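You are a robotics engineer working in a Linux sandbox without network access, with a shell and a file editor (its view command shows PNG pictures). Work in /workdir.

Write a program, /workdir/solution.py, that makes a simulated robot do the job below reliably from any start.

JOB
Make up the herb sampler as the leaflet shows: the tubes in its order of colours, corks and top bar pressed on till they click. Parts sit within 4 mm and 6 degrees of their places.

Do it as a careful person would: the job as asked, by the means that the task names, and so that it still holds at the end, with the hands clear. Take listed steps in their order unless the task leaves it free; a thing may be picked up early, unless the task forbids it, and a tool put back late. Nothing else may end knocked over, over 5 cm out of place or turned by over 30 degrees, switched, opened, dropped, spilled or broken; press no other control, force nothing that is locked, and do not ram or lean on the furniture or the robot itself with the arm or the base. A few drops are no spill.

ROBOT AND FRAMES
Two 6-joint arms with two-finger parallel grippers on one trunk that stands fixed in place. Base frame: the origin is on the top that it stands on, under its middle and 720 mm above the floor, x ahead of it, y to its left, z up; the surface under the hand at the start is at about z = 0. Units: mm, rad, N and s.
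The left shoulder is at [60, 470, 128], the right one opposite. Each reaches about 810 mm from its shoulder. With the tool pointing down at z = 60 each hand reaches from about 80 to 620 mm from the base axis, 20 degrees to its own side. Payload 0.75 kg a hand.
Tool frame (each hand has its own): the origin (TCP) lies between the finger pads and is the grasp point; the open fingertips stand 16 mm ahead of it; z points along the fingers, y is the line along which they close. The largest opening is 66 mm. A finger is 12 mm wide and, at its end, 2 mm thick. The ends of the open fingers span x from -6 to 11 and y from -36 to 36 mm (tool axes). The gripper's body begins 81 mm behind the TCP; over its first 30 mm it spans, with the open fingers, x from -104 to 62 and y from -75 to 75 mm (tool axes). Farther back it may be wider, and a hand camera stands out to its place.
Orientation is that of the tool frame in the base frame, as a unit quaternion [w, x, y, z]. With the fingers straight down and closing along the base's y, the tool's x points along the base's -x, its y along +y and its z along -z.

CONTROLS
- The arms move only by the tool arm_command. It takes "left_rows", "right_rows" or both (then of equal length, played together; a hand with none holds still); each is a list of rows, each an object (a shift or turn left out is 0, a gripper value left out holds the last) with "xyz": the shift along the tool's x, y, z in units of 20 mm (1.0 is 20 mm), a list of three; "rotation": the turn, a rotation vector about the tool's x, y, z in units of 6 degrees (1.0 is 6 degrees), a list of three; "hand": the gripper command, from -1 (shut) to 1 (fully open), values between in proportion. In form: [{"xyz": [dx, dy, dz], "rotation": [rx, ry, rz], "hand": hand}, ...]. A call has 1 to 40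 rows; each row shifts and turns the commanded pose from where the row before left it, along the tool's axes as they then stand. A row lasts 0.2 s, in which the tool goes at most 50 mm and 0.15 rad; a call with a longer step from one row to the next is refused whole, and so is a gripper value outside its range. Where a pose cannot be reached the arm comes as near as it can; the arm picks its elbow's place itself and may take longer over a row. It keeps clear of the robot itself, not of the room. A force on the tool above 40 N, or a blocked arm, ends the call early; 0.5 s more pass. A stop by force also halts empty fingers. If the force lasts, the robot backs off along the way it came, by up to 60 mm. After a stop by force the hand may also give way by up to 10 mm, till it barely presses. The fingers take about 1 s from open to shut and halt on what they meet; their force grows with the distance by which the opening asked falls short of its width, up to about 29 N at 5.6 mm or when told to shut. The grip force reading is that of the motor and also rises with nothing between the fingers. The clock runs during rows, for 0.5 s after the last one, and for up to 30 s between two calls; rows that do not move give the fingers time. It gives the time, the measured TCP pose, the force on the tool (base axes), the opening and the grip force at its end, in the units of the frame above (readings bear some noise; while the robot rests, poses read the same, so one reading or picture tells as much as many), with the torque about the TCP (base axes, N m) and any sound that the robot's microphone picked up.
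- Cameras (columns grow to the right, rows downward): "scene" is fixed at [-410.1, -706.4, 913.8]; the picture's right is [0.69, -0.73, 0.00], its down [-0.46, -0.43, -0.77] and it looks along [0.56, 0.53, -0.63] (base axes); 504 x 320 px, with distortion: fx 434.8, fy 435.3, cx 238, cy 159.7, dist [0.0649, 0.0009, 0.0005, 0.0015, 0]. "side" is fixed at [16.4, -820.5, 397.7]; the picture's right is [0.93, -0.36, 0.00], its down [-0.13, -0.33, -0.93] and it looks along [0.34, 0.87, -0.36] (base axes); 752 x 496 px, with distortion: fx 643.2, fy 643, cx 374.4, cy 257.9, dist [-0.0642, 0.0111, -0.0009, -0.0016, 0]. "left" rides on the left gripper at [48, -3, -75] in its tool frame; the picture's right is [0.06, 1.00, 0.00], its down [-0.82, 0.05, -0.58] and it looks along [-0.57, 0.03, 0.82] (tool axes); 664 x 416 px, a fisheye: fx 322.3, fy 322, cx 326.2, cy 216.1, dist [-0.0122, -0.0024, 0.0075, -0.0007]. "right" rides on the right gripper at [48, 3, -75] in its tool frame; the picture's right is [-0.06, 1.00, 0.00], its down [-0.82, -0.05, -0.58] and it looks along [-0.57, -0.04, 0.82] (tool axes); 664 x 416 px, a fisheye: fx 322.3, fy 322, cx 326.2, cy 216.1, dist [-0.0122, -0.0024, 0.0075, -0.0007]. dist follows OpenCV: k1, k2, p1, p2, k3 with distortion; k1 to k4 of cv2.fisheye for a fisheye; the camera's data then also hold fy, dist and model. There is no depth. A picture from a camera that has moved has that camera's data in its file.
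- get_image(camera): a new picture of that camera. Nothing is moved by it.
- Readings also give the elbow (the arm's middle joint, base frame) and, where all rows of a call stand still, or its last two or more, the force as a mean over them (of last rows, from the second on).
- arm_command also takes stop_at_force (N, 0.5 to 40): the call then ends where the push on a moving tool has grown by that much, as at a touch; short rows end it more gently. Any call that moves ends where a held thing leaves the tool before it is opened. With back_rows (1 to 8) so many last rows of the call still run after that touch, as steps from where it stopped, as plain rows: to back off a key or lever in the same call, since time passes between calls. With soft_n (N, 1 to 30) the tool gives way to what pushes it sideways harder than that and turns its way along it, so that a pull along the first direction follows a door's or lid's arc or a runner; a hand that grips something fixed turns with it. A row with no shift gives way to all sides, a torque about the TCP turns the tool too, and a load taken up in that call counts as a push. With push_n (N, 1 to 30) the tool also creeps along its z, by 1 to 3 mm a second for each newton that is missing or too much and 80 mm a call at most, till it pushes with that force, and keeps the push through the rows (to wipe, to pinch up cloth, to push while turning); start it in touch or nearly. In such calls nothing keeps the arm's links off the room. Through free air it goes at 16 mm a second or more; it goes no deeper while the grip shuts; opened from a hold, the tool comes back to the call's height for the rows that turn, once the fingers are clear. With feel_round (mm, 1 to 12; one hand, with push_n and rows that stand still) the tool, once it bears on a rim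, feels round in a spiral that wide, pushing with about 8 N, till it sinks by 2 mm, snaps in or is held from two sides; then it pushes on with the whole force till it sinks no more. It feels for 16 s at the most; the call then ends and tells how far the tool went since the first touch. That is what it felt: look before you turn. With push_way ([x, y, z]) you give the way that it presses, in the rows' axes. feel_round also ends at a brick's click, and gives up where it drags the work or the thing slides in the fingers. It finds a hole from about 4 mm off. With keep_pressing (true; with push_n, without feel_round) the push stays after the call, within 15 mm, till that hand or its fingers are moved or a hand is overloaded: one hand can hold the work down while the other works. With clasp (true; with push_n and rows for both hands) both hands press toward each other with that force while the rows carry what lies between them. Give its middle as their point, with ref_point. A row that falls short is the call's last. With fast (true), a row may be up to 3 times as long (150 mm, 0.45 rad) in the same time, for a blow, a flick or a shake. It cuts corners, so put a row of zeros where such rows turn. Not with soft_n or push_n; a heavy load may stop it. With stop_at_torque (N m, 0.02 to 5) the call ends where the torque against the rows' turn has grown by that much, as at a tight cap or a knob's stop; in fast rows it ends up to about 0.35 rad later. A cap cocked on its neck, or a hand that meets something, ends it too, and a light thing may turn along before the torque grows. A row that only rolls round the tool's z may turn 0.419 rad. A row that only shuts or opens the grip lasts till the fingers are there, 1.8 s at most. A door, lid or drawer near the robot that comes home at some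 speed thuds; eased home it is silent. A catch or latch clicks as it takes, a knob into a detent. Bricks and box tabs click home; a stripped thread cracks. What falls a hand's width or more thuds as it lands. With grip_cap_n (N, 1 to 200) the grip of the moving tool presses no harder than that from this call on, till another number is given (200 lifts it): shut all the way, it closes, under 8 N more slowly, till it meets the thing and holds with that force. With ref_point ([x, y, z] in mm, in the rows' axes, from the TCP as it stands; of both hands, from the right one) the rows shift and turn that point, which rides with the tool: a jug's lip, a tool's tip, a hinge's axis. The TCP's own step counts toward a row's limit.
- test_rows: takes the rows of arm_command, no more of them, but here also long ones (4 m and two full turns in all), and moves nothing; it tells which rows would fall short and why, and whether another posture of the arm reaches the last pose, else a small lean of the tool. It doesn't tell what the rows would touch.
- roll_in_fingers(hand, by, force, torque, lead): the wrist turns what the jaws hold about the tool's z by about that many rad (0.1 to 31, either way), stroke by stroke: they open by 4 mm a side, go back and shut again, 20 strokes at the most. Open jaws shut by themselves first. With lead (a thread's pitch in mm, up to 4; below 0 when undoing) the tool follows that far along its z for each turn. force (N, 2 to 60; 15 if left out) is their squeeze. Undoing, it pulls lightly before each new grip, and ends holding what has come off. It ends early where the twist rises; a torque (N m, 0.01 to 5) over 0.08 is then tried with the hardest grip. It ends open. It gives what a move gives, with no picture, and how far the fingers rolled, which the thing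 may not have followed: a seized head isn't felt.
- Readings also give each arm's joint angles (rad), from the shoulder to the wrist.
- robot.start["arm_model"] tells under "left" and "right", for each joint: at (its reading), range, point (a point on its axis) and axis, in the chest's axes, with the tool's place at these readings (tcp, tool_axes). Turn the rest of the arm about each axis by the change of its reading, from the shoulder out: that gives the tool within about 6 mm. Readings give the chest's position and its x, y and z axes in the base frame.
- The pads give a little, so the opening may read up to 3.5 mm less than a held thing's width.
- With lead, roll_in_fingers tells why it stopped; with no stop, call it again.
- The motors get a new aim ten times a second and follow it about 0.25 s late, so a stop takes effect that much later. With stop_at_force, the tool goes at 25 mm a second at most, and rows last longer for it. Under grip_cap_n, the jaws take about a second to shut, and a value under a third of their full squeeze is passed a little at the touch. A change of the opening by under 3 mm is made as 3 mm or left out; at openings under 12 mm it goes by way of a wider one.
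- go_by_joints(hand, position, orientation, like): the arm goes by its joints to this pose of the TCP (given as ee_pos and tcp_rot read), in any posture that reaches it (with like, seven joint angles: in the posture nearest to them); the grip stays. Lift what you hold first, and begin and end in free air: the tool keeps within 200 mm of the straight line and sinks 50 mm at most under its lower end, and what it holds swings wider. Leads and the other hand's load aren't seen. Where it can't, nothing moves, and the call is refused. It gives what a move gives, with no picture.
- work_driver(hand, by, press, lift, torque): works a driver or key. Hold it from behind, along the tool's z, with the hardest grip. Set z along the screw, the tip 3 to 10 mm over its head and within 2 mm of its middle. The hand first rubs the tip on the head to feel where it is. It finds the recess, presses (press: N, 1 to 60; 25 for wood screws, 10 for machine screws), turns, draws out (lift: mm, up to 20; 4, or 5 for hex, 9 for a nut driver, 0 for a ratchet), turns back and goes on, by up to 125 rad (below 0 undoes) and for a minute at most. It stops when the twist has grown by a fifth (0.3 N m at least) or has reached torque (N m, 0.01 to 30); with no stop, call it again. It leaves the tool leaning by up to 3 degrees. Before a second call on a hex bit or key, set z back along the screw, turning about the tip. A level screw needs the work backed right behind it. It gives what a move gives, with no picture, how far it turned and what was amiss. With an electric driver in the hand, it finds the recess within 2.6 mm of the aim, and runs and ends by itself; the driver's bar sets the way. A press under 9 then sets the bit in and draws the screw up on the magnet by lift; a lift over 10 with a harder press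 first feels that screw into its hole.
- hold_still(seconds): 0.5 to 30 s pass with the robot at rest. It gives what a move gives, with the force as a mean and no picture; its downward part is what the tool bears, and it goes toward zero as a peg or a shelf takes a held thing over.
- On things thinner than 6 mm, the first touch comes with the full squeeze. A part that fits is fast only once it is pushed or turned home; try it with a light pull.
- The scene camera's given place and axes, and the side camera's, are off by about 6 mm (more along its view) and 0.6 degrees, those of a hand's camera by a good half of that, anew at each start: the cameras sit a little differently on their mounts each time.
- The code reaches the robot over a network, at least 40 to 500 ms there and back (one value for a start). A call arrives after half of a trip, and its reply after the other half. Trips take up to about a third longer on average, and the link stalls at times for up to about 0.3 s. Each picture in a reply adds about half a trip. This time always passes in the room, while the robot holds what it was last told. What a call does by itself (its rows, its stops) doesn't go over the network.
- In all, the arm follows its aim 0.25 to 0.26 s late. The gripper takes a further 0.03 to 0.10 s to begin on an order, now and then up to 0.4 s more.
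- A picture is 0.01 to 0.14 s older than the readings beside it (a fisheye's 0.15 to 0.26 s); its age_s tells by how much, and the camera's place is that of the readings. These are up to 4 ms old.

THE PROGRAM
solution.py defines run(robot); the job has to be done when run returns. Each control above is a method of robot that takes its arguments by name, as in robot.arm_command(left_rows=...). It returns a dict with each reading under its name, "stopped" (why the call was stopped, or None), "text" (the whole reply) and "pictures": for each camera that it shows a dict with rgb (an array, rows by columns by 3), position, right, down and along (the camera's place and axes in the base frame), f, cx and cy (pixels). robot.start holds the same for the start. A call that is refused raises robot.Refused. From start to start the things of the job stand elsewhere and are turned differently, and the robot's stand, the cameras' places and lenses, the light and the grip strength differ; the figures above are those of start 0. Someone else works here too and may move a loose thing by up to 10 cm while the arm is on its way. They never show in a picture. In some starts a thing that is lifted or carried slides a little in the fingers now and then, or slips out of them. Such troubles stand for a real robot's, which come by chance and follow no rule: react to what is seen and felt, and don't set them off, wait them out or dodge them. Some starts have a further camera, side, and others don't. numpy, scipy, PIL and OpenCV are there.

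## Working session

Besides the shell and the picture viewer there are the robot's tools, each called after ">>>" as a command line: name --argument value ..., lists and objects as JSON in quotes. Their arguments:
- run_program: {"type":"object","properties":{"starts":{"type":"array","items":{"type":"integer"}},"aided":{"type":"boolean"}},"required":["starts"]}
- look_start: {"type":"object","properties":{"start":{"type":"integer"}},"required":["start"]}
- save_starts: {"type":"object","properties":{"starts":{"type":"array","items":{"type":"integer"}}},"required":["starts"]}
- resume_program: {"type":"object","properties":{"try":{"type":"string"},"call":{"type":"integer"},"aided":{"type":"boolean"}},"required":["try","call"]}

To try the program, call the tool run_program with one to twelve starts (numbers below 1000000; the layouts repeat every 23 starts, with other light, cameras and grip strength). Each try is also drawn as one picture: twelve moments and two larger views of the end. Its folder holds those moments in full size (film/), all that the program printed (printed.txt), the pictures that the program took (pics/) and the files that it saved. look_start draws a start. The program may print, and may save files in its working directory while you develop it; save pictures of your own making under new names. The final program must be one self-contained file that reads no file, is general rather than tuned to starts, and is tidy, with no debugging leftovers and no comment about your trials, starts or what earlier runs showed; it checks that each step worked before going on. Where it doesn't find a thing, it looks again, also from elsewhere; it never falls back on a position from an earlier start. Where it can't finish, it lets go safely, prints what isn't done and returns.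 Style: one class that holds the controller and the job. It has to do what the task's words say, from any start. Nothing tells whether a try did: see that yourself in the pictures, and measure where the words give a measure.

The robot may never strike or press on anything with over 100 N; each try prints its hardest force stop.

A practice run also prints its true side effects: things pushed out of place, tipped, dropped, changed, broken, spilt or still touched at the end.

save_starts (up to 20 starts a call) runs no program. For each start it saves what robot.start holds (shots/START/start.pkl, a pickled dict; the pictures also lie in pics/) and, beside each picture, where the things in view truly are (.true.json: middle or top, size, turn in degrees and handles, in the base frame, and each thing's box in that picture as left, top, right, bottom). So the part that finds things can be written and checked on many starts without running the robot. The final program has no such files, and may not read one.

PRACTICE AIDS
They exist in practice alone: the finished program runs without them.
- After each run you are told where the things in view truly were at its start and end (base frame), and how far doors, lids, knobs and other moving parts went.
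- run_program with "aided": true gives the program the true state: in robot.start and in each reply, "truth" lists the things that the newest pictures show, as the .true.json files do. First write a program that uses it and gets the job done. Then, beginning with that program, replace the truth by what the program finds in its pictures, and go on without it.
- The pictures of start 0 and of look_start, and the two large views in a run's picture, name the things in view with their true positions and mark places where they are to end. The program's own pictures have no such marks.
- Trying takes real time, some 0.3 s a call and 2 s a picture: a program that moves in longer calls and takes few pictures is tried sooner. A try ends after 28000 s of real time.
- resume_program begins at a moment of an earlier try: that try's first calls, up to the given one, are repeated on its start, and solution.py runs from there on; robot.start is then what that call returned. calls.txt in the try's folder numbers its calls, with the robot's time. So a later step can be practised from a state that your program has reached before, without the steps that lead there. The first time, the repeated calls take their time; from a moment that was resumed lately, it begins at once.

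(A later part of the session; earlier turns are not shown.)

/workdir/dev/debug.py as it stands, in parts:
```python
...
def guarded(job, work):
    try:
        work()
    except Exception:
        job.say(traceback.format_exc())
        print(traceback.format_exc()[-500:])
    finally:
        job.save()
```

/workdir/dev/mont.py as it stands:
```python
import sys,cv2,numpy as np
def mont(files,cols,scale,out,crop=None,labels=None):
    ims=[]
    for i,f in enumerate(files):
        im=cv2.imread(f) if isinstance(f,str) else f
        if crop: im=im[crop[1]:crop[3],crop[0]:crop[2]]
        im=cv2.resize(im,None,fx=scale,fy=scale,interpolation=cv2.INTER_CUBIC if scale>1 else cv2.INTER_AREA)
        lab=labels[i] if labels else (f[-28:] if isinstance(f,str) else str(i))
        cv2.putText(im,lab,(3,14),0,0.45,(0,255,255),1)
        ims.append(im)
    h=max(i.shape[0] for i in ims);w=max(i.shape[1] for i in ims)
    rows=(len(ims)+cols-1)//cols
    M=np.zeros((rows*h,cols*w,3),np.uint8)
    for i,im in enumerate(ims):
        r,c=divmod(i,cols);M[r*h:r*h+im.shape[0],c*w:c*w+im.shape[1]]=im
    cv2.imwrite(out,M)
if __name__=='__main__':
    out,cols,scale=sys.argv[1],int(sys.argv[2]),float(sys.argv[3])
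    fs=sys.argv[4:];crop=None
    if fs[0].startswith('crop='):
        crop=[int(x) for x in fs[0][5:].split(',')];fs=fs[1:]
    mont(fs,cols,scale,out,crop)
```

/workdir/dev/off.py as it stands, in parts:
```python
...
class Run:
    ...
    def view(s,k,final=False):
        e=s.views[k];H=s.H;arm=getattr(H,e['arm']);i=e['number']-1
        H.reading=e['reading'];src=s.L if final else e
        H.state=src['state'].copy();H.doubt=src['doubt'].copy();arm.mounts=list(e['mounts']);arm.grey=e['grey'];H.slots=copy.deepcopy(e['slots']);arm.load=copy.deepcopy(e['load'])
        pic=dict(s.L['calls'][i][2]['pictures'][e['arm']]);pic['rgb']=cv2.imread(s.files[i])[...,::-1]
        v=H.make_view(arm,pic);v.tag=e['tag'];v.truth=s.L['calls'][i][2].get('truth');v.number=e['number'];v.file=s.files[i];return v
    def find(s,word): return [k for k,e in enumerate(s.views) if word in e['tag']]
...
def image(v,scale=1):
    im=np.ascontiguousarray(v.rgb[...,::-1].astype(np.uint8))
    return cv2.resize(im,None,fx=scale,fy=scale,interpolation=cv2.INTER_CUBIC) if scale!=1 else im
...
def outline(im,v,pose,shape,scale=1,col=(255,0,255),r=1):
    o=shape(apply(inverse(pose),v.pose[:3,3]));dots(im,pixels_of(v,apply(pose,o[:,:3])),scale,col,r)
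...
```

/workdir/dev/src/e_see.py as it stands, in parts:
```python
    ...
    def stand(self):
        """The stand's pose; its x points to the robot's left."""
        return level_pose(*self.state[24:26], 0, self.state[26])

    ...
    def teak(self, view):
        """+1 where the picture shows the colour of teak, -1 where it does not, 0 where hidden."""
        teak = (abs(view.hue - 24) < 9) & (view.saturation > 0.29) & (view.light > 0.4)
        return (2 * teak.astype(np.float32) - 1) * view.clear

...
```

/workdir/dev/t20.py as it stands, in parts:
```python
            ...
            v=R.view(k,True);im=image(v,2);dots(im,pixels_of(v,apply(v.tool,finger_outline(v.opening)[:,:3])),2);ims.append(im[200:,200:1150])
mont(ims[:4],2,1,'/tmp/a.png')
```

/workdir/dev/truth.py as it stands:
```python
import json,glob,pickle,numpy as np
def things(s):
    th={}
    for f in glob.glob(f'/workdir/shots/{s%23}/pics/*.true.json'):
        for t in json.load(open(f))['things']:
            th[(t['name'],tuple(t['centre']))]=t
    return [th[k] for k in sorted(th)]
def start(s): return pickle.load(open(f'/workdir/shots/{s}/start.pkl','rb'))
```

>>> run_program --starts '[1,2,4,6,8,9,10,11,12,15,20,22]'

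```text
start 1: the program ran to its end; ended at 44 s after 24 calls; force stops 0; side effects: none; picture: runs/009_start1/film.png
truly, at the start (base frame, mm): teak tube stand middle [326.0, 93.0, 73.0], turned -90.0 degrees; moringa tube middle [399.0, 430.0, 61.0], turned -86.0 degrees; roselle tube middle [340.0, 427.0, 61.0], turned -86.0 degrees; lemongrass tube middle [407.0, 315.0, 61.0], turned -86.0 degrees; blue pea tube middle [343.0, 369.0, 61.0], turned -86.0 degrees; turmeric tube middle [347.0, 311.0, 61.0], turned -86.0 degrees; basil tube middle [403.0, 372.0, 61.0], turned -86.0 degrees; cork middle [326.0, -107.0, 13.0], turned 147.0 degrees; cork middle [308.0, -200.0, 18.0], turned 90.0 degrees; cork middle [317.0, -273.0, 18.0], turned -172.0 degrees; cork middle [360.0, -145.0, 18.0], turned 16.0 degrees; cork middle [368.0, -200.0, 18.0], turned 90.0 degrees; cork middle [368.0, -256.0, 18.0], turned 90.0 degrees; top bar middle [416.0, -37.0, 8.0], turned 92.0 degrees; small parts board middle [338.0, -200.0, 3.0], turned -90.0 degrees; sampler leaflet middle [586.0, -9.0, 133.0], turned -79.0 degrees
truly, at the end (base frame, mm): teak tube stand middle [326.0, 93.0, 73.0], turned -90.0 degrees; moringa tube middle [399.0, 430.0, 61.0], turned -86.0 degrees; roselle tube middle [340.0, 427.0, 61.0], turned -86.0 degrees; lemongrass tube middle [407.0, 315.0, 61.0], turned -86.0 degrees; blue pea tube middle [343.0, 369.0, 61.0], turned -86.0 degrees; turmeric tube middle [347.0, 311.0, 61.0], turned -86.0 degrees; basil tube middle [403.0, 372.0, 61.0], turned -86.0 degrees; cork middle [326.0, -107.0, 13.0], turned 147.0 degrees; cork middle [308.0, -200.0, 18.0], turned 90.0 degrees; cork middle [317.0, -273.0, 18.0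], turned -172.0 degrees; cork middle [360.0, -145.0, 18.0], turned 16.0 degrees; cork middle [368.0, -200.0, 18.0], turned 90.0 degrees; cork middle [368.0, -256.0, 18.0], turned 90.0 degrees; top bar middle [416.0, -37.0, 8.0], turned 92.0 degrees; filling block middle [373.0, 371.0, 13.0], turned -86.0 degrees; small parts board middle [338.0, -200.0, 3.0], turned -90.0 degrees
n.py", line 849, in experiment
    go(H, R, (410, -60, 220), 0, 0, tag='bar', track=1)
    ~~^^^^^^^^^^^^^^^^^^^^^^^^^^^^^^^^^^^^^^^^^^^^^^^^^
  File "solution.py", line 828, in go
    H.move(arm, make_pose(p, tool_axes(rad(facing), rad(lean))))
    ~~~~~~^^^^^^^^^^^^^^^^^^^^^^^^^^^^^^^^^^^^^^^^^^^^^^^^^^^^^^
  File "solution.py", line 562, in move
    raise Trouble(f"the {arm.name} arm does not reach {goals[-1][:3, 3].round()}")
<run_path>.Trouble: the right arm does not reach [410. -60. 220.]

start 2: the program ran to its end; ended at 50 s after 29 calls; force stops 0; side effects: none; picture: runs/009_start2/film.png
truly, at the start (base frame, mm): teak tube stand middle [345.0, 75.0, 73.0], turned -94.0 degrees; moringa tube middle [403.0, 427.0, 61.0], turned -107.0 degrees; roselle tube middle [346.0, 445.0, 61.0], turned -107.0 degrees; lemongrass tube middle [368.0, 316.0, 61.0], turned -107.0 degrees; blue pea tube middle [329.0, 389.0, 61.0], turned -107.0 degrees; turmeric tube middle [311.0, 334.0, 61.0], turned -107.0 degrees; basil tube middle [386.0, 371.0, 61.0], turned -107.0 degrees; cork middle [300.0, -150.0, 18.0], turned -147.0 degrees; cork middle [380.0, -259.0, 18.0], turned -51.0 degrees; cork middle [277.0, -280.0, 12.0], turned -164.0 degrees; cork middle [375.0, -144.0, 18.0], turned 90.0 degrees; cork middle [375.0, -200.0, 18.0], turned 90.0 degrees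; cork middle [330.0, -308.0, 13.0], turned 6.0 degrees; top bar middle [447.0, 64.0, 8.0], turned -86.0 degrees; small parts board middle [345.0, -200.0, 3.0], turned -90.0 degrees; filling block middle [357.0, 380.0, 13.0], turned -107.0 degrees
truly, at the end (base frame, mm): teak tube stand middle [345.0, 75.0, 73.0], turned -94.0 degrees; moringa tube middle [403.0, 427.0, 61.0], turned -107.0 degrees; roselle tube middle [346.0, 445.0, 61.0], turned -107.0 degrees; lemongrass tube middle [368.0, 316.0, 61.0], turned -107.0 degrees; blue pea tube middle [329.0, 389.0, 61.0], turned -107.0 degrees; turmeric tube middle [311.0, 334.0, 61.0], turned -107.0 degrees; basil tube middle [386.0, 371.0, 61.0], turned -107.0 degrees; cork middle [300.0, -150.0, 18.0], turned -147.0 degrees; cork middle [380.0, -259.0, 18.0], turned -51.0 degrees; cork middle [277.0, -280.0, 12.0], turned -164.0 degrees; cork middle [375.0, -144.0, 18.0], turned 90.0 degrees; cork middle [375.0, -200.0, 18.0], turned 90.0 degrees; cork middle [330.0, -308.0, 13.0], turned 6.0 degrees; top bar middle [447.0, 64.0, 8.0], turned -86.0 degrees; filling block middle [357.0, 380.0, 13.0], turned -107.0 degrees; small parts board middle [345.0, -200.0, 3.0], turned -90.0 degrees
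n.py", line 849, in experiment
    go(H, R, (410, -60, 220), 0, 0, tag='bar', track=1)
    ~~^^^^^^^^^^^^^^^^^^^^^^^^^^^^^^^^^^^^^^^^^^^^^^^^^
  File "solution.py", line 828, in go
    H.move(arm, make_pose(p, tool_axes(rad(facing), rad(lean))))
    ~~~~~~^^^^^^^^^^^^^^^^^^^^^^^^^^^^^^^^^^^^^^^^^^^^^^^^^^^^^^
  File "solution.py", line 562, in move
    raise Trouble(f"the {arm.name} arm does not reach {goals[-1][:3, 3].round()}")
<run_path>.Trouble: the right arm does not reach [410. -60. 220.]

start 4: the program ran to its end; ended at 52 s after 34 calls; force stops 0; side effects: none; picture: runs/009_start4/film.png
truly, at the start (base frame, mm): teak tube stand middle [273.0, 48.0, 73.0], turned 57.0 degrees; moringa tube middle [405.0, 373.0, 61.0], turned -110.0 degrees; roselle tube middle [348.0, 394.0, 61.0], turned -110.0 degrees; lemongrass tube middle [365.0, 264.0, 61.0], turned -110.0 degrees; blue pea tube middle [328.0, 340.0, 61.0], turned -110.0 degrees; turmeric tube middle [309.0, 285.0, 61.0], turned -110.0 degrees; basil tube middle [385.0, 319.0, 61.0], turned -110.0 degrees; cork middle [335.0, -158.0, 18.0], turned 69.0 degrees; cork middle [320.0, -227.0, 18.0], turned 173.0 degrees; cork middle [291.0, -264.0, 18.0], turned 76.0 degrees; cork middle [387.0, -157.0, 18.0], turned 65.0 degrees; cork middle [417.0, -214.0, 13.0], turned 75.0 degrees; cork middle [349.0, -279.0, 18.0], turned 76.0 degrees; top bar middle [472.0, -7.0, 8.0], turned -90.0 degrees; small parts board middle [334.0, -217.0, 3.0], turned -104.0 degrees; filling block middle [357.0, 329.0, 13.0], turned -110.0 degrees
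truly, at the end (base frame, mm): teak tube stand middle [273.0, 48.0, 73.0], turned 57.0 degrees; moringa tube middle [405.0, 373.0, 61.0], turned -110.0 degrees; roselle tube middle [348.0, 394.0, 61.0], turned -110.0 degrees; lemongrass tube middle [365.0, 264.0, 61.0], turned -110.0 degrees; blue pea tube middle [328.0, 340.0, 61.0], turned -110.0 degrees; turmeric tube middle [309.0, 285.0, 61.0], turned -110.0 degrees; basil tube middle [385.0, 319.0, 61.0], turned -110.0 degrees; cork middle [335.0, -158.0, 18.0], turned 69.0 degrees; cork middle [320.0, -227.0, 18.0], turned 173.0 degrees; cork middle [291.0, -264.0, 18.0], turned 76.0 degrees; cork middle [387.0, -157.0, 18.0], turned 65.0 degrees; cork middle [417.0, -214.0, 13.0], turned 75.0 degrees; cork middle [349.0, -279.0, 18.0], turned 76.0 degrees; top bar middle [472.0, -7.0, 8.0], turned -90.0 degrees; filling block middle [357.0, 329.0, 13.0], turned -110.0 degrees; small parts board middle [334.0, -217.0, 3.0], turned -104.0 degrees
n.py", line 849, in experiment
    go(H, R, (410, -60, 220), 0, 0, tag='bar', track=1)
    ~~^^^^^^^^^^^^^^^^^^^^^^^^^^^^^^^^^^^^^^^^^^^^^^^^^
  File "solution.py", line 828, in go
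    H.move(arm, make_pose(p, tool_axes(rad(facing), rad(lean))))
    ~~~~~~^^^^^^^^^^^^^^^^^^^^^^^^^^^^^^^^^^^^^^^^^^^^^^^^^^^^^^
  File "solution.py", line 562, in move
    raise Trouble(f"the {arm.name} arm does not reach {goals[-1][:3, 3].round()}")
<run_path>.Trouble: the right arm does not reach [410. -60. 220.]

start 6: the program ran to its end; ended at 40 s after 24 calls; force stops 0; side effects: none; picture: runs/009_start6/film.png
truly, at the start (base frame, mm): teak tube stand middle [296.0, 50.0, 73.0], turned -121.0 degrees; moringa tube middle [360.0, 378.0, 61.0], turned -76.0 degrees; roselle tube middle [302.0, 364.0, 61.0], turned -76.0 degrees; lemongrass tube middle [388.0, 266.0, 61.0], turned -76.0 degrees; blue pea tube middle [316.0, 308.0, 61.0], turned -76.0 degrees; turmeric tube middle [330.0, 251.0, 61.0], turned -76.0 degrees; basil tube middle [374.0, 322.0, 61.0], turned -76.0 degrees; cork middle [313.0, -151.0, 13.0], turned -126.0 degrees; cork middle [311.0, -252.0, 18.0], turned 74.0 degrees; cork middle [386.0, -336.0, 12.0], turned 39.0 degrees; cork middle [404.0, -170.0, 12.0], turned 163.0 degrees; cork middle [421.0, -264.0, 13.0], turned -172.0 degrees; cork middle [341.0, -357.0, 13.0], turned 133.0 degrees; top bar middle [456.0, 30.0, 8.0], turned -90.0 degrees; small parts board middle [340.0, -261.0, 3.0], turned -106.0 degrees; filling block middle [345.0, 315.0, 13.0], turned -76.0 degrees
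truly, at the end (base frame, mm): teak tube stand middle [296.0, 50.0, 73.0], turned -121.0 degrees; moringa tube middle [360.0, 378.0, 61.0], turned -76.0 degrees; roselle tube middle [302.0, 364.0, 61.0], turned -76.0 degrees; lemongrass tube middle [388.0, 266.0, 61.0], turned -76.0 degrees; blue pea tube middle [316.0, 308.0, 61.0], turned -76.0 degrees; turmeric tube middle [330.0, 251.0, 61.0], turned -76.0 degrees; basil tube middle [374.0, 322.0, 61.0], turned -76.0 degrees; cork middle [313.0, -151.0, 13.0], turned -126.0 degrees; cork middle [311.0, -252.0, 18.0], turned 74.0 degrees; cork middle [386.0, -336.0, 12.0], turned 39.0 degrees; cork middle [404.0, -170.0, 12.0], turned 163.0 degrees; cork middle [421.0, -264.0, 13.0], turned -172.0 degrees; cork middle [341.0, -357.0, 13.0], turned 133.0 degrees; top bar middle [456.0, 30.0, 8.0], turned -90.0 degrees; filling block middle [345.0, 315.0, 13.0], turned -76.0 degrees; small parts board middle [340.0, -261.0, 3.0], turned -106.0 degrees
n.py", line 849, in experiment
    go(H, R, (410, -60, 220), 0, 0, tag='bar', track=1)
    ~~^^^^^^^^^^^^^^^^^^^^^^^^^^^^^^^^^^^^^^^^^^^^^^^^^
  File "solution.py", line 828, in go
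    H.move(arm, make_pose(p, tool_axes(rad(facing), rad(lean))))
    ~~~~~~^^^^^^^^^^^^^^^^^^^^^^^^^^^^^^^^^^^^^^^^^^^^^^^^^^^^^^
  File "solution.py", line 562, in move
    raise Trouble(f"the {arm.name} arm does not reach {goals[-1][:3, 3].round()}")
<run_path>.Trouble: the right arm does not reach [410. -60. 220.]

start 8: the program ran to its end; ended at 43 s after 29 calls; force stops 0; side effects: none; picture: runs/009_start8/film.png
truly, at the start (base frame, mm): teak tube stand middle [317.0, 81.0, 73.0], turned -81.0 degrees; moringa tube middle [399.0, 424.0, 61.0], turned -95.0 degrees; roselle tube middle [339.0, 429.0, 61.0], turned -95.0 degrees; lemongrass tube middle [389.0, 308.0, 61.0], turned -95.0 degrees; blue pea tube middle [334.0, 372.0, 61.0], turned -95.0 degrees; turmeric tube middle [329.0, 314.0, 61.0], turned -95.0 degrees; basil tube middle [394.0, 366.0, 61.0], turned -95.0 degrees; cork middle [285.0, -147.0, 18.0], turned -142.0 degrees; cork middle [308.0, -203.0, 18.0], turned 89.0 degrees; cork middle [308.0, -259.0, 18.0], turned 89.0 degrees; cork middle [352.0, -163.0, 18.0], turned -3.0 degrees; cork middle [368.0, -204.0, 18.0], turned 89.0 degrees; cork middle [378.0, -314.0, 13.0], turned 178.0 degrees; top bar middle [432.0, 81.0, 8.0], turned 84.0 degrees; small parts board middle [338.0, -203.0, 3.0], turned -91.0 degrees; filling block middle [364.0, 369.0, 13.0], turned -95.0 degrees
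truly, at the end (base frame, mm): teak tube stand middle [317.0, 81.0, 73.0], turned -81.0 degrees; moringa tube middle [399.0, 424.0, 61.0], turned -95.0 degrees; roselle tube middle [339.0, 429.0, 61.0], turned -95.0 degrees; lemongrass tube middle [389.0, 308.0, 61.0], turned -95.0 degrees; blue pea tube middle [334.0, 372.0, 61.0], turned -95.0 degrees; turmeric tube middle [329.0, 314.0, 61.0], turned -95.0 degrees; basil tube middle [394.0, 366.0, 61.0], turned -95.0 degrees; cork middle [285.0, -147.0, 18.0], turned -142.0 degrees; cork middle [308.0, -203.0, 18.0], turned 89.0 degrees; cork middle [308.0, -259.0, 18.0], turned 89.0 degrees; cork middle [352.0, -163.0, 18.0], turned -3.0 degrees; cork middle [368.0, -204.0, 18.0], turned 89.0 degrees; cork middle [378.0, -314.0, 13.0], turned 178.0 degrees; top bar middle [432.0, 81.0, 8.0], turned 84.0 degrees; filling block middle [364.0, 369.0, 13.0], turned -95.0 degrees; small parts board middle [338.0, -203.0, 3.0], turned -91.0 degrees
n.py", line 849, in experiment
    go(H, R, (410, -60, 220), 0, 0, tag='bar', track=1)
    ~~^^^^^^^^^^^^^^^^^^^^^^^^^^^^^^^^^^^^^^^^^^^^^^^^^
  File "solution.py", line 828, in go
    H.move(arm, make_pose(p, tool_axes(rad(facing), rad(lean))))
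    ~~~~~~^^^^^^^^^^^^^^^^^^^^^^^^^^^^^^^^^^^^^^^^^^^^^^^^^^^^^^
  File "solution.py", line 562, in move
    raise Trouble(f"the {arm.name} arm does not reach {goals[-1][:3, 3].round()}")
<run_path>.Trouble: the right arm does not reach [410. -60. 220.]

start 9: the program ran to its end; ended at 45 s after 29 calls; force stops 0; side effects: none; picture: runs/009_start9/film.png
truly, at the start (base frame, mm): teak tube stand middle [330.0, 68.0, 73.0], turned -81.0 degrees; moringa tube middle [338.0, 438.0, 61.0], turned -54.0 degrees; roselle tube middle [289.0, 403.0, 61.0], turned -54.0 degrees; lemongrass tube middle [405.0, 344.0, 61.0], turned -54.0 degrees; blue pea tube middle [323.0, 356.0, 61.0], turned -54.0 degrees; turmeric tube middle [356.0, 309.0, 61.0], turned -54.0 degrees; basil tube middle [371.0, 391.0, 61.0], turned -54.0 degrees; cork middle [285.0, -154.0, 18.0], turned 99.0 degrees; cork middle [322.0, -206.0, 18.0], turned 17.0 degrees; cork middle [323.0, -266.0, 18.0], turned 36.0 degrees; cork middle [344.0, -145.0, 18.0], turned 99.0 degrees; cork middle [372.0, -185.0, 18.0], turned 177.0 degrees; cork middle [374.0, -253.0, 18.0], turned 31.0 degrees; top bar middle [446.0, 51.0, 8.0], turned -90.0 degrees; filling block middle [347.0, 374.0, 13.0], turned -54.0 degrees; small parts board middle [323.0, -205.0, 3.0], turned -81.0 degrees
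truly, at the end (base frame, mm): teak tube stand middle [330.0, 68.0, 73.0], turned -81.0 degrees; moringa tube middle [338.0, 438.0, 61.0], turned -54.0 degrees; roselle tube middle [289.0, 403.0, 61.0], turned -54.0 degrees; lemongrass tube middle [405.0, 344.0, 61.0], turned -54.0 degrees; blue pea tube middle [323.0, 356.0, 61.0], turned -54.0 degrees; turmeric tube middle [356.0, 309.0, 61.0], turned -54.0 degrees; basil tube middle [371.0, 391.0, 61.0], turned -54.0 degrees; cork middle [285.0, -154.0, 18.0], turned 99.0 degrees; cork middle [322.0, -206.0, 18.0], turned 17.0 degrees; cork middle [323.0, -266.0, 18.0], turned 36.0 degrees; cork middle [344.0, -145.0, 18.0], turned 99.0 degrees; cork middle [372.0, -185.0, 18.0], turned 177.0 degrees; cork middle [374.0, -253.0, 18.0], turned 31.0 degrees; top bar middle [446.0, 51.0, 8.0], turned -90.0 degrees; filling block middle [347.0, 374.0, 13.0], turned -54.0 degrees; small parts board middle [323.0, -205.0, 3.0], turned -81.0 degrees
n.py", line 849, in experiment
    go(H, R, (410, -60, 220), 0, 0, tag='bar', track=1)
    ~~^^^^^^^^^^^^^^^^^^^^^^^^^^^^^^^^^^^^^^^^^^^^^^^^^
  File "solution.py", line 828, in go
    H.move(arm, make_pose(p, tool_axes(rad(facing), rad(lean))))
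    ~~~~~~^^^^^^^^^^^^^^^^^^^^^^^^^^^^^^^^^^^^^^^^^^^^^^^^^^^^^^
  File "solution.py", line 562, in move
    raise Trouble(f"the {arm.name} arm does not reach {goals[-1][:3, 3].round()}")
<run_path>.Trouble: the right arm does not reach [410. -60. 220.]

start 10: the program ran to its end; ended at 36 s after 24 calls; force stops 0; side effects: none; picture: runs/009_start10/film.png
truly, at the start (base frame, mm): teak tube stand middle [349.0, 16.0, 73.0], turned -95.0 degrees; moringa tube middle [353.0, 378.0, 61.0], turned -90.0 degrees; roselle tube middle [293.0, 379.0, 61.0], turned -90.0 degrees; lemongrass tube middle [353.0, 262.0, 61.0], turned -90.0 degrees; blue pea tube middle [293.0, 321.0, 61.0], turned -90.0 degrees; turmeric tube middle [293.0, 263.0, 61.0], turned -90.0 degrees; basil tube middle [353.0, 320.0, 61.0], turned -90.0 degrees; cork middle [277.0, -186.0, 13.0], turned -142.0 degrees; cork middle [311.0, -260.0, 18.0], turned 16.0 degrees; cork middle [336.0, -344.0, 18.0], turned 174.0 degrees; cork middle [368.0, -215.0, 18.0], turned 95.0 degrees; cork middle [389.0, -257.0, 18.0], turned 72.0 degrees; cork middle [271.0, -319.0, 12.0], turned 17.0 degrees; top bar middle [441.0, 144.0, 8.0], turned -92.0 degrees; small parts board middle [344.0, -273.0, 3.0], turned -85.0 degrees; sampler leaflet middle [602.0, -83.0, 133.0], turned -95.0 degrees
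truly, at the end (base frame, mm): teak tube stand middle [349.0, 16.0, 73.0], turned -95.0 degrees; moringa tube middle [353.0, 378.0, 61.0], turned -90.0 degrees; roselle tube middle [293.0, 379.0, 61.0], turned -90.0 degrees; lemongrass tube middle [353.0, 262.0, 61.0], turned -90.0 degrees; blue pea tube middle [293.0, 321.0, 61.0], turned -90.0 degrees; turmeric tube middle [293.0, 263.0, 61.0], turned -90.0 degrees; basil tube middle [353.0, 320.0, 61.0], turned -90.0 degrees; cork middle [277.0, -186.0, 13.0], turned -142.0 degrees; cork middle [311.0, -260.0, 18.0], turned 16.0 degrees; cork middle [336.0, -344.0, 18.0], turned 174.0 degrees; cork middle [368.0, -215.0, 18.0], turned 95.0 degrees; cork middle [389.0, -257.0, 18.0], turned 72.0 degrees; cork middle [271.0, -319.0, 12.0], turned 17.0 degrees; top bar middle [441.0, 144.0, 8.0], turned -92.0 degrees; filling block middle [323.0, 321.0, 13.0], turned -90.0 degrees; small parts board middle [344.0, -273.0, 3.0], turned -85.0 degrees
n.py", line 849, in experiment
    go(H, R, (410, -60, 220), 0, 0, tag='bar', track=1)
    ~~^^^^^^^^^^^^^^^^^^^^^^^^^^^^^^^^^^^^^^^^^^^^^^^^^
  File "solution.py", line 828, in go
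    H.move(arm, make_pose(p, tool_axes(rad(facing), rad(lean))))
    ~~~~~~^^^^^^^^^^^^^^^^^^^^^^^^^^^^^^^^^^^^^^^^^^^^^^^^^^^^^^
  File "solution.py", line 562, in move
    raise Trouble(f"the {arm.name} arm does not reach {goals[-1][:3, 3].round()}")
<run_path>.Trouble: the right arm does not reach [410. -60. 220.]

start 11: the program ran to its end; ended at 44 s after 24 calls; force stops 0; side effects: none; picture: runs/009_start11/film.png
truly, at the start (base frame, mm): teak tube stand middle [273.0, 106.0, 73.0], turned 100.0 degrees; moringa tube middle [350.0, 465.0, 61.0], turned -89.0 degrees; roselle tube middle [290.0, 464.0, 61.0], turned -89.0 degrees; lemongrass tube middle [352.0, 349.0, 61.0], turned -89.0 degrees; blue pea tube middle [291.0, 406.0, 61.0], turned -89.0 degrees; turmeric tube middle [292.0, 348.0, 61.0], turned -89.0 degrees; basil tube middle [351.0, 407.0, 61.0], turned -89.0 degrees; cork middle [308.0, -144.0, 18.0], turned 90.0 degrees; cork middle [308.0, -200.0, 18.0], turned 90.0 degrees; cork middle [311.0, -297.0, 13.0], turned -17.0 degrees; cork middle [368.0, -144.0, 18.0], turned 90.0 degrees; cork middle [364.0, -209.0, 18.0], turned 135.0 degrees; cork middle [368.0, -256.0, 18.0], turned 90.0 degrees; top bar middle [449.0, -5.0, 8.0], turned 76.0 degrees; small parts board middle [338.0, -200.0, 3.0], turned -90.0 degrees; filling block middle [321.0, 407.0, 13.0], turned -89.0 degrees
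truly, at the end (base frame, mm): teak tube stand middle [273.0, 106.0, 73.0], turned 100.0 degrees; moringa tube middle [350.0, 465.0, 61.0], turned -89.0 degrees; roselle tube middle [290.0, 464.0, 61.0], turned -89.0 degrees; lemongrass tube middle [352.0, 349.0, 61.0], turned -89.0 degrees; blue pea tube middle [291.0, 406.0, 61.0], turned -89.0 degrees; turmeric tube middle [292.0, 348.0, 61.0], turned -89.0 degrees; basil tube middle [351.0, 407.0, 61.0], turned -89.0 degrees; cork middle [308.0, -144.0, 18.0], turned 90.0 degrees; cork middle [308.0, -200.0, 18.0], turned 90.0 degrees; cork middle [311.0, -297.0, 13.0], turned -17.0 degrees; cork middle [368.0, -144.0, 18.0], turned 90.0 degrees; cork middle [364.0, -209.0, 18.0], turned 135.0 degrees; cork middle [368.0, -256.0, 18.0], turned 90.0 degrees; top bar middle [449.0, -5.0, 8.0], turned 76.0 degrees; filling block middle [321.0, 407.0, 13.0], turned -89.0 degrees; small parts board middle [338.0, -200.0, 3.0], turned -90.0 degrees
n.py", line 849, in experiment
    go(H, R, (410, -60, 220), 0, 0, tag='bar', track=1)
    ~~^^^^^^^^^^^^^^^^^^^^^^^^^^^^^^^^^^^^^^^^^^^^^^^^^
  File "solution.py", line 828, in go
    H.move(arm, make_pose(p, tool_axes(rad(facing), rad(lean))))
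    ~~~~~~^^^^^^^^^^^^^^^^^^^^^^^^^^^^^^^^^^^^^^^^^^^^^^^^^^^^^^
  File "solution.py", line 562, in move
    raise Trouble(f"the {arm.name} arm does not reach {goals[-1][:3, 3].round()}")
<run_path>.Trouble: the right arm does not reach [410. -60. 220.]

start 12: the program ran to its end; ended at 36 s after 24 calls; force stops 0; side effects: none; picture: runs/009_start12/film.png
truly, at the start (base frame, mm): teak tube stand middle [306.0, 23.0, 73.0], turned 100.0 degrees; moringa tube middle [389.0, 408.0, 61.0], turned -82.0 degrees; roselle tube middle [329.0, 399.0, 61.0], turned -82.0 degrees; lemongrass tube middle [405.0, 293.0, 61.0], turned -82.0 degrees; blue pea tube middle [337.0, 342.0, 61.0], turned -82.0 degrees; turmeric tube middle [346.0, 285.0, 61.0], turned -82.0 degrees; basil tube middle [397.0, 351.0, 61.0], turned -82.0 degrees; cork middle [266.0, -176.0, 13.0], turned 93.0 degrees; cork middle [320.0, -259.0, 18.0], turned 172.0 degrees; cork middle [308.0, -306.0, 18.0], turned 90.0 degrees; cork middle [380.0, -173.0, 18.0], turned -12.0 degrees; cork middle [368.0, -250.0, 18.0], turned 90.0 degrees; cork middle [366.0, -350.0, 14.0], turned 0.0 degrees; top bar middle [456.0, -126.0, 8.0], turned -79.0 degrees; small parts board middle [338.0, -250.0, 3.0], turned -90.0 degrees; filling block middle [367.0, 346.0, 13.0], turned -82.0 degrees
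truly, at the end (base frame, mm): teak tube stand middle [306.0, 23.0, 73.0], turned 100.0 degrees; moringa tube middle [389.0, 408.0, 61.0], turned -82.0 degrees; roselle tube middle [329.0, 399.0, 61.0], turned -82.0 degrees; lemongrass tube middle [405.0, 293.0, 61.0], turned -82.0 degrees; blue pea tube middle [337.0, 342.0, 61.0], turned -82.0 degrees; turmeric tube middle [346.0, 285.0, 61.0], turned -82.0 degrees; basil tube middle [397.0, 351.0, 61.0], turned -82.0 degrees; cork middle [266.0, -176.0, 13.0], turned 93.0 degrees; cork middle [320.0, -259.0, 18.0], turned 172.0 degrees; cork middle [308.0, -306.0, 18.0], turned 90.0 degrees; cork middle [380.0, -173.0, 18.0], turned -12.0 degrees; cork middle [368.0, -250.0, 18.0], turned 90.0 degrees; cork middle [366.0, -350.0, 14.0], turned 0.0 degrees; top bar middle [456.0, -126.0, 8.0], turned -79.0 degrees; filling block middle [367.0, 346.0, 13.0], turned -82.0 degrees; small parts board middle [338.0, -250.0, 3.0], turned -90.0 degrees
n.py", line 849, in experiment
    go(H, R, (410, -60, 220), 0, 0, tag='bar', track=1)
    ~~^^^^^^^^^^^^^^^^^^^^^^^^^^^^^^^^^^^^^^^^^^^^^^^^^
  File "solution.py", line 828, in go
    H.move(arm, make_pose(p, tool_axes(rad(facing), rad(lean))))
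    ~~~~~~^^^^^^^^^^^^^^^^^^^^^^^^^^^^^^^^^^^^^^^^^^^^^^^^^^^^^^
  File "solution.py", line 562, in move
    raise Trouble(f"the {arm.name} arm does not reach {goals[-1][:3, 3].round()}")
<run_path>.Trouble: the right arm does not reach [410. -60. 220.]

start 15: the program ran to its end; ended at 38 s after 24 calls; force stops 0; side effects: none; picture: runs/009_start15/film.png
truly, at the start (base frame, mm): teak tube stand middle [324.0, 59.0, 73.0], turned -85.0 degrees; moringa tube middle [368.0, 406.0, 61.0], turned -74.0 degrees; roselle tube middle [310.0, 389.0, 61.0], turned -74.0 degrees; lemongrass tube middle [400.0, 295.0, 61.0], turned -74.0 degrees; blue pea tube middle [326.0, 334.0, 61.0], turned -74.0 degrees; turmeric tube middle [343.0, 278.0, 61.0], turned -74.0 degrees; basil tube middle [384.0, 350.0, 61.0], turned -74.0 degrees; cork middle [290.0, -137.0, 13.0], turned 167.0 degrees; cork middle [291.0, -240.0, 18.0], turned 83.0 degrees; cork middle [315.0, -341.0, 12.0], turned -175.0 degrees; cork middle [341.0, -170.0, 18.0], turned -165.0 degrees; cork middle [351.0, -248.0, 18.0], turned 83.0 degrees; cork middle [385.0, -303.0, 13.0], turned 107.0 degrees; top bar middle [444.0, 54.0, 8.0], turned -86.0 degrees; small parts board middle [321.0, -244.0, 3.0], turned -97.0 degrees; filling block middle [355.0, 342.0, 13.0], turned -74.0 degrees
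truly, at the end (base frame, mm): teak tube stand middle [324.0, 59.0, 73.0], turned -85.0 degrees; moringa tube middle [368.0, 406.0, 61.0], turned -74.0 degrees; roselle tube middle [310.0, 389.0, 61.0], turned -74.0 degrees; lemongrass tube middle [400.0, 295.0, 61.0], turned -74.0 degrees; blue pea tube middle [326.0, 334.0, 61.0], turned -74.0 degrees; turmeric tube middle [343.0, 278.0, 61.0], turned -74.0 degrees; basil tube middle [384.0, 350.0, 61.0], turned -74.0 degrees; cork middle [290.0, -137.0, 13.0], turned 167.0 degrees; cork middle [291.0, -240.0, 18.0], turned 83.0 degrees; cork middle [315.0, -341.0, 12.0], turned -175.0 degrees; cork middle [341.0, -170.0, 18.0], turned -165.0 degrees; cork middle [351.0, -248.0, 18.0], turned 83.0 degrees; cork middle [385.0, -303.0, 13.0], turned 107.0 degrees; top bar middle [444.0, 54.0, 8.0], turned -86.0 degrees; filling block middle [355.0, 342.0, 13.0], turned -74.0 degrees; small parts board middle [321.0, -244.0, 3.0], turned -97.0 degrees
n.py", line 849, in experiment
    go(H, R, (410, -60, 220), 0, 0, tag='bar', track=1)
    ~~^^^^^^^^^^^^^^^^^^^^^^^^^^^^^^^^^^^^^^^^^^^^^^^^^
  File "solution.py", line 828, in go
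    H.move(arm, make_pose(p, tool_axes(rad(facing), rad(lean))))
    ~~~~~~^^^^^^^^^^^^^^^^^^^^^^^^^^^^^^^^^^^^^^^^^^^^^^^^^^^^^^
  File "solution.py", line 562, in move
    raise Trouble(f"the {arm.name} arm does not reach {goals[-1][:3, 3].round()}")
<run_path>.Trouble: the right arm does not reach [410. -60. 220.]

start 20: the program ran to its end; ended at 41 s after 26 calls; force stops 0; side effects: none; picture: runs/009_start20/film.png
truly, at the start (base frame, mm): teak tube stand middle [354.0, 17.0, 73.0], turned -92.0 degrees; moringa tube middle [379.0, 409.0, 61.0], turned -80.0 degrees; roselle tube middle [320.0, 399.0, 61.0], turned -80.0 degrees; lemongrass tube middle [399.0, 295.0, 61.0], turned -80.0 degrees; blue pea tube middle [330.0, 342.0, 61.0], turned -80.0 degrees; turmeric tube middle [340.0, 285.0, 61.0], turned -80.0 degrees; basil tube middle [389.0, 352.0, 61.0], turned -80.0 degrees; cork middle [287.0, -191.0, 18.0], turned 41.0 degrees; cork middle [404.0, -313.0, 12.0], turned 161.0 degrees; cork middle [301.0, -346.0, 13.0], turned -2.0 degrees; cork middle [337.0, -195.0, 18.0], turned -78.0 degrees; cork middle [420.0, -198.0, 13.0], turned 82.0 degrees; cork middle [353.0, -294.0, 18.0], turned 4.0 degrees; top bar middle [435.0, 29.0, 8.0], turned -89.0 degrees; small parts board middle [338.0, -250.0, 3.0], turned -90.0 degrees; filling block middle [359.0, 347.0, 13.0], turned -80.0 degrees
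truly, at the end (base frame, mm): teak tube stand middle [354.0, 17.0, 73.0], turned -92.0 degrees; moringa tube middle [379.0, 409.0, 61.0], turned -80.0 degrees; roselle tube middle [320.0, 399.0, 61.0], turned -80.0 degrees; lemongrass tube middle [399.0, 295.0, 61.0], turned -80.0 degrees; blue pea tube middle [330.0, 342.0, 61.0], turned -80.0 degrees; turmeric tube middle [340.0, 285.0, 61.0], turned -80.0 degrees; basil tube middle [389.0, 352.0, 61.0], turned -80.0 degrees; cork middle [287.0, -191.0, 18.0], turned 41.0 degrees; cork middle [404.0, -313.0, 12.0], turned 161.0 degrees; cork middle [301.0, -346.0, 13.0], turned -2.0 degrees; cork middle [337.0, -195.0, 18.0], turned -78.0 degrees; cork middle [420.0, -198.0, 13.0], turned 82.0 degrees; cork middle [353.0, -294.0, 18.0], turned 4.0 degrees; top bar middle [435.0, 29.0, 8.0], turned -89.0 degrees; filling block middle [359.0, 347.0, 13.0], turned -80.0 degrees; small parts board middle [338.0, -250.0, 3.0], turned -90.0 degrees
n.py", line 849, in experiment
    go(H, R, (410, -60, 220), 0, 0, tag='bar', track=1)
    ~~^^^^^^^^^^^^^^^^^^^^^^^^^^^^^^^^^^^^^^^^^^^^^^^^^
  File "solution.py", line 828, in go
    H.move(arm, make_pose(p, tool_axes(rad(facing), rad(lean))))
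    ~~~~~~^^^^^^^^^^^^^^^^^^^^^^^^^^^^^^^^^^^^^^^^^^^^^^^^^^^^^^
  File "solution.py", line 562, in move
    raise Trouble(f"the {arm.name} arm does not reach {goals[-1][:3, 3].round()}")
<run_path>.Trouble: the right arm does not reach [410. -60. 220.]

start 22: the program ran to its end; ended at 40 s after 24 calls; force stops 0; side effects: none; picture: runs/009_start22/film.png
truly, at the start (base frame, mm): teak tube stand middle [335.0, -33.0, 73.0], turned -93.0 degrees; moringa tube middle [386.0, 327.0, 61.0], turned -105.0 degrees; roselle tube middle [328.0, 343.0, 61.0], turned -105.0 degrees; lemongrass tube middle [357.0, 215.0, 61.0], turned -105.0 degrees; blue pea tube middle [314.0, 287.0, 61.0], turned -105.0 degrees; turmeric tube middle [299.0, 231.0, 61.0], turned -105.0 degrees; basil tube middle [371.0, 271.0, 61.0], turned -105.0 degrees; cork middle [264.0, -238.0, 13.0], turned 90.0 degrees; cork middle [308.0, -300.0, 18.0], turned 90.0 degrees; cork middle [308.0, -356.0, 18.0], turned 90.0 degrees; cork middle [410.0, -219.0, 13.0], turned -63.0 degrees; cork middle [368.0, -300.0, 18.0], turned 90.0 degrees; cork middle [403.0, -385.0, 12.0], turned -89.0 degrees; top bar middle [422.0, -6.0, 8.0], turned -88.0 degrees; filling block middle [342.0, 279.0, 13.0], turned -105.0 degrees; sampler leaflet middle [595.0, 17.0, 133.0], turned -83.0 degrees
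truly, at the end (base frame, mm): teak tube stand middle [335.0, -33.0, 73.0], turned -93.0 degrees; moringa tube middle [386.0, 327.0, 61.0], turned -105.0 degrees; roselle tube middle [328.0, 343.0, 61.0], turned -105.0 degrees; lemongrass tube middle [357.0, 215.0, 61.0], turned -105.0 degrees; blue pea tube middle [314.0, 287.0, 61.0], turned -105.0 degrees; turmeric tube middle [299.0, 231.0, 61.0], turned -105.0 degrees; basil tube middle [371.0, 271.0, 61.0], turned -105.0 degrees; cork middle [264.0, -238.0, 13.0], turned 90.0 degrees; cork middle [308.0, -300.0, 18.0], turned 90.0 degrees; cork middle [308.0, -356.0, 18.0], turned 90.0 degrees; cork middle [410.0, -219.0, 13.0], turned -63.0 degrees; cork middle [368.0, -300.0, 18.0], turned 90.0 degrees; cork middle [403.0, -385.0, 12.0], turned -89.0 degrees; top bar middle [422.0, -6.0, 8.0], turned -88.0 degrees; filling block middle [342.0, 279.0, 13.0], turned -105.0 degrees; small parts board middle [338.0, -300.0, 3.0], turned -90.0 degrees
n.py", line 849, in experiment
    go(H, R, (410, -60, 220), 0, 0, tag='bar', track=1)
    ~~^^^^^^^^^^^^^^^^^^^^^^^^^^^^^^^^^^^^^^^^^^^^^^^^^
  File "solution.py", line 828, in go
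    H.move(arm, make_pose(p, tool_axes(rad(facing), rad(lean))))
    ~~~~~~^^^^^^^^^^^^^^^^^^^^^^^^^^^^^^^^^^^^^^^^^^^^^^^^^^^^^^
  File "solution.py", line 562, in move
    raise Trouble(f"the {arm.name} arm does not reach {goals[-1][:3, 3].round()}")
<run_path>.Trouble: the right arm does not reach [410. -60. 220.]
```

```bash
cd /workdir/dev; sed -i 's/print(traceback.format_exc()\[-500:\])/print(traceback.format_exc().splitlines()[-1][-150:])/' debug.py; for d in ../runs/009*; do echo $(basename $d) $(grep stand $d/log.txt | grep -v File | grep -v 'go(' | awk '{print $4,$5,$6}' | tr '\n' ';'); done; python3 - <<'E'
from off import *
runs=sorted(glob.glob('/workdir/runs/009*'))
ims=[];labs=[]
for p in runs[:6]:
    R=Run(p);ims.append(image(R.view(R.find('leaflet')[0])));labs.append(p[-8:])
mont(ims,3,0.9,'/tmp/a.png',labels=labs)
E
```

```text
009_start1 stand0 True 0;stand1 True 1;stand2 True 2;farside True 2;stand0 False 1;stand1 False 1;stand2 True 2;
009_start10 stand0 True 1;stand1 True 2;stand2 True 2;farside True 2;stand0 True 2;stand1 True 2;stand2 True 2;
009_start11 stand0 True 1;stand1 True 2;stand2 True 2;farside True 2;stand0 False 2;stand1 False 2;stand2 False 2;
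009_start12 stand0 True 1;stand1 True 2;stand2 True 2;farside True 2;stand0 True 2;stand1 True 2;stand2 True 2;
009_start15 stand0 True 1;stand1 True 1;stand2 True 2;farside True 2;stand0 False 2;stand1 False 2;stand2 True 2;
009_start2 stand0 True 1;stand1 True 2;stand2 True 2;farside True 2;stand0 True 2;stand1 True 2;stand2 True 2;
009_start20 stand0 True 1;stand1 True 2;stand2 True 2;farside True 2;stand0 True 1;stand1 True 2;stand2 True 2;
009_start22 stand0 True 1;stand1 True 2;stand2 True 2;farside True 2;stand0 True 1;stand1 True 2;stand2 True 2;
009_start4 stand0 True 1;stand1 True 1;stand2 True 2;farside True 2;stand0 True 2;stand1 True 2;stand2 True 2;
009_start6 stand0 True 1;stand1 True 1;stand2 True 2;farside True 2;stand0 False 2;stand1 False 2;stand2 False 2;
009_start8 stand0 True 1;stand1 True 1;stand2 True 2;farside True 2;stand0 True 2;stand1 True 2;stand2 True 2;
009_start9 stand0 False 1;stand1 True 2;stand2 True 2;farside True 2;stand0 False 1;stand1 False 2;stand2 False 2;
```

View /tmp/a.png

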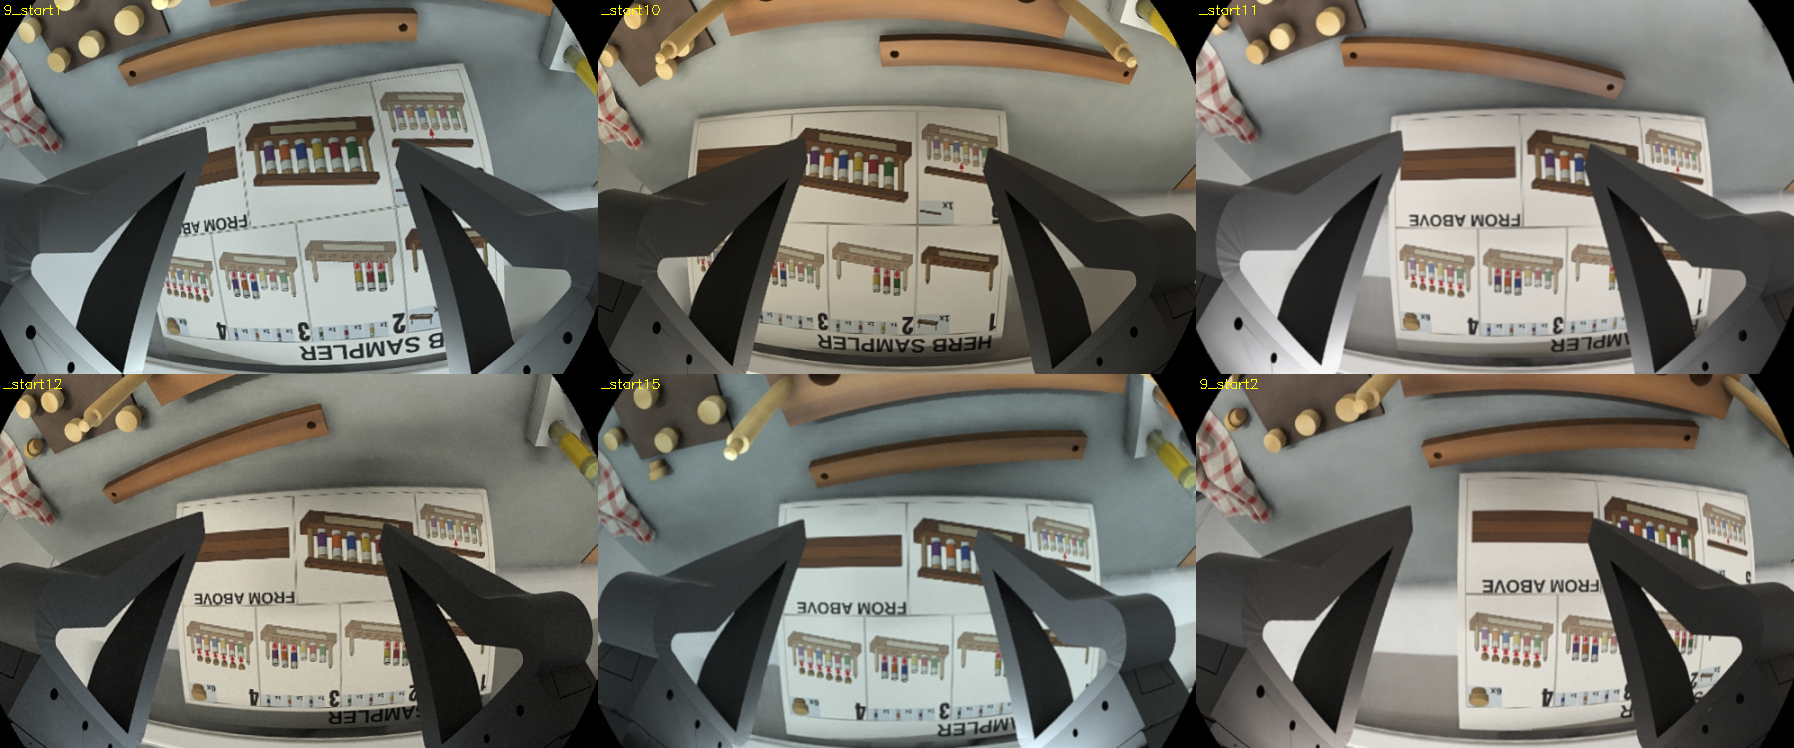

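```bash
cd /workdir/dev; cat > t22.py <<'E'
from off import *
ims=[];labs=[]
for s,k in ((1,8),(11,8),(11,9),(6,8),(9,1),(9,9)):
    R=Run(f'009_start{s}');v=R.view(k);im=image(v);outline(im,v,R.H.stand(),stand_outline)
    t=R.H.teak(v);im[(t>0)&((np.indices(t.shape).sum(0))%4==0)]=(255,0,0)
    ims.append(im);labs.append(f'{s} {v.arm.name} {v.tag}')
mont(ims,3,0.9,'/tmp/a.png',labels=labs)
E
python3 t22.py
```

```text
(no output)
```

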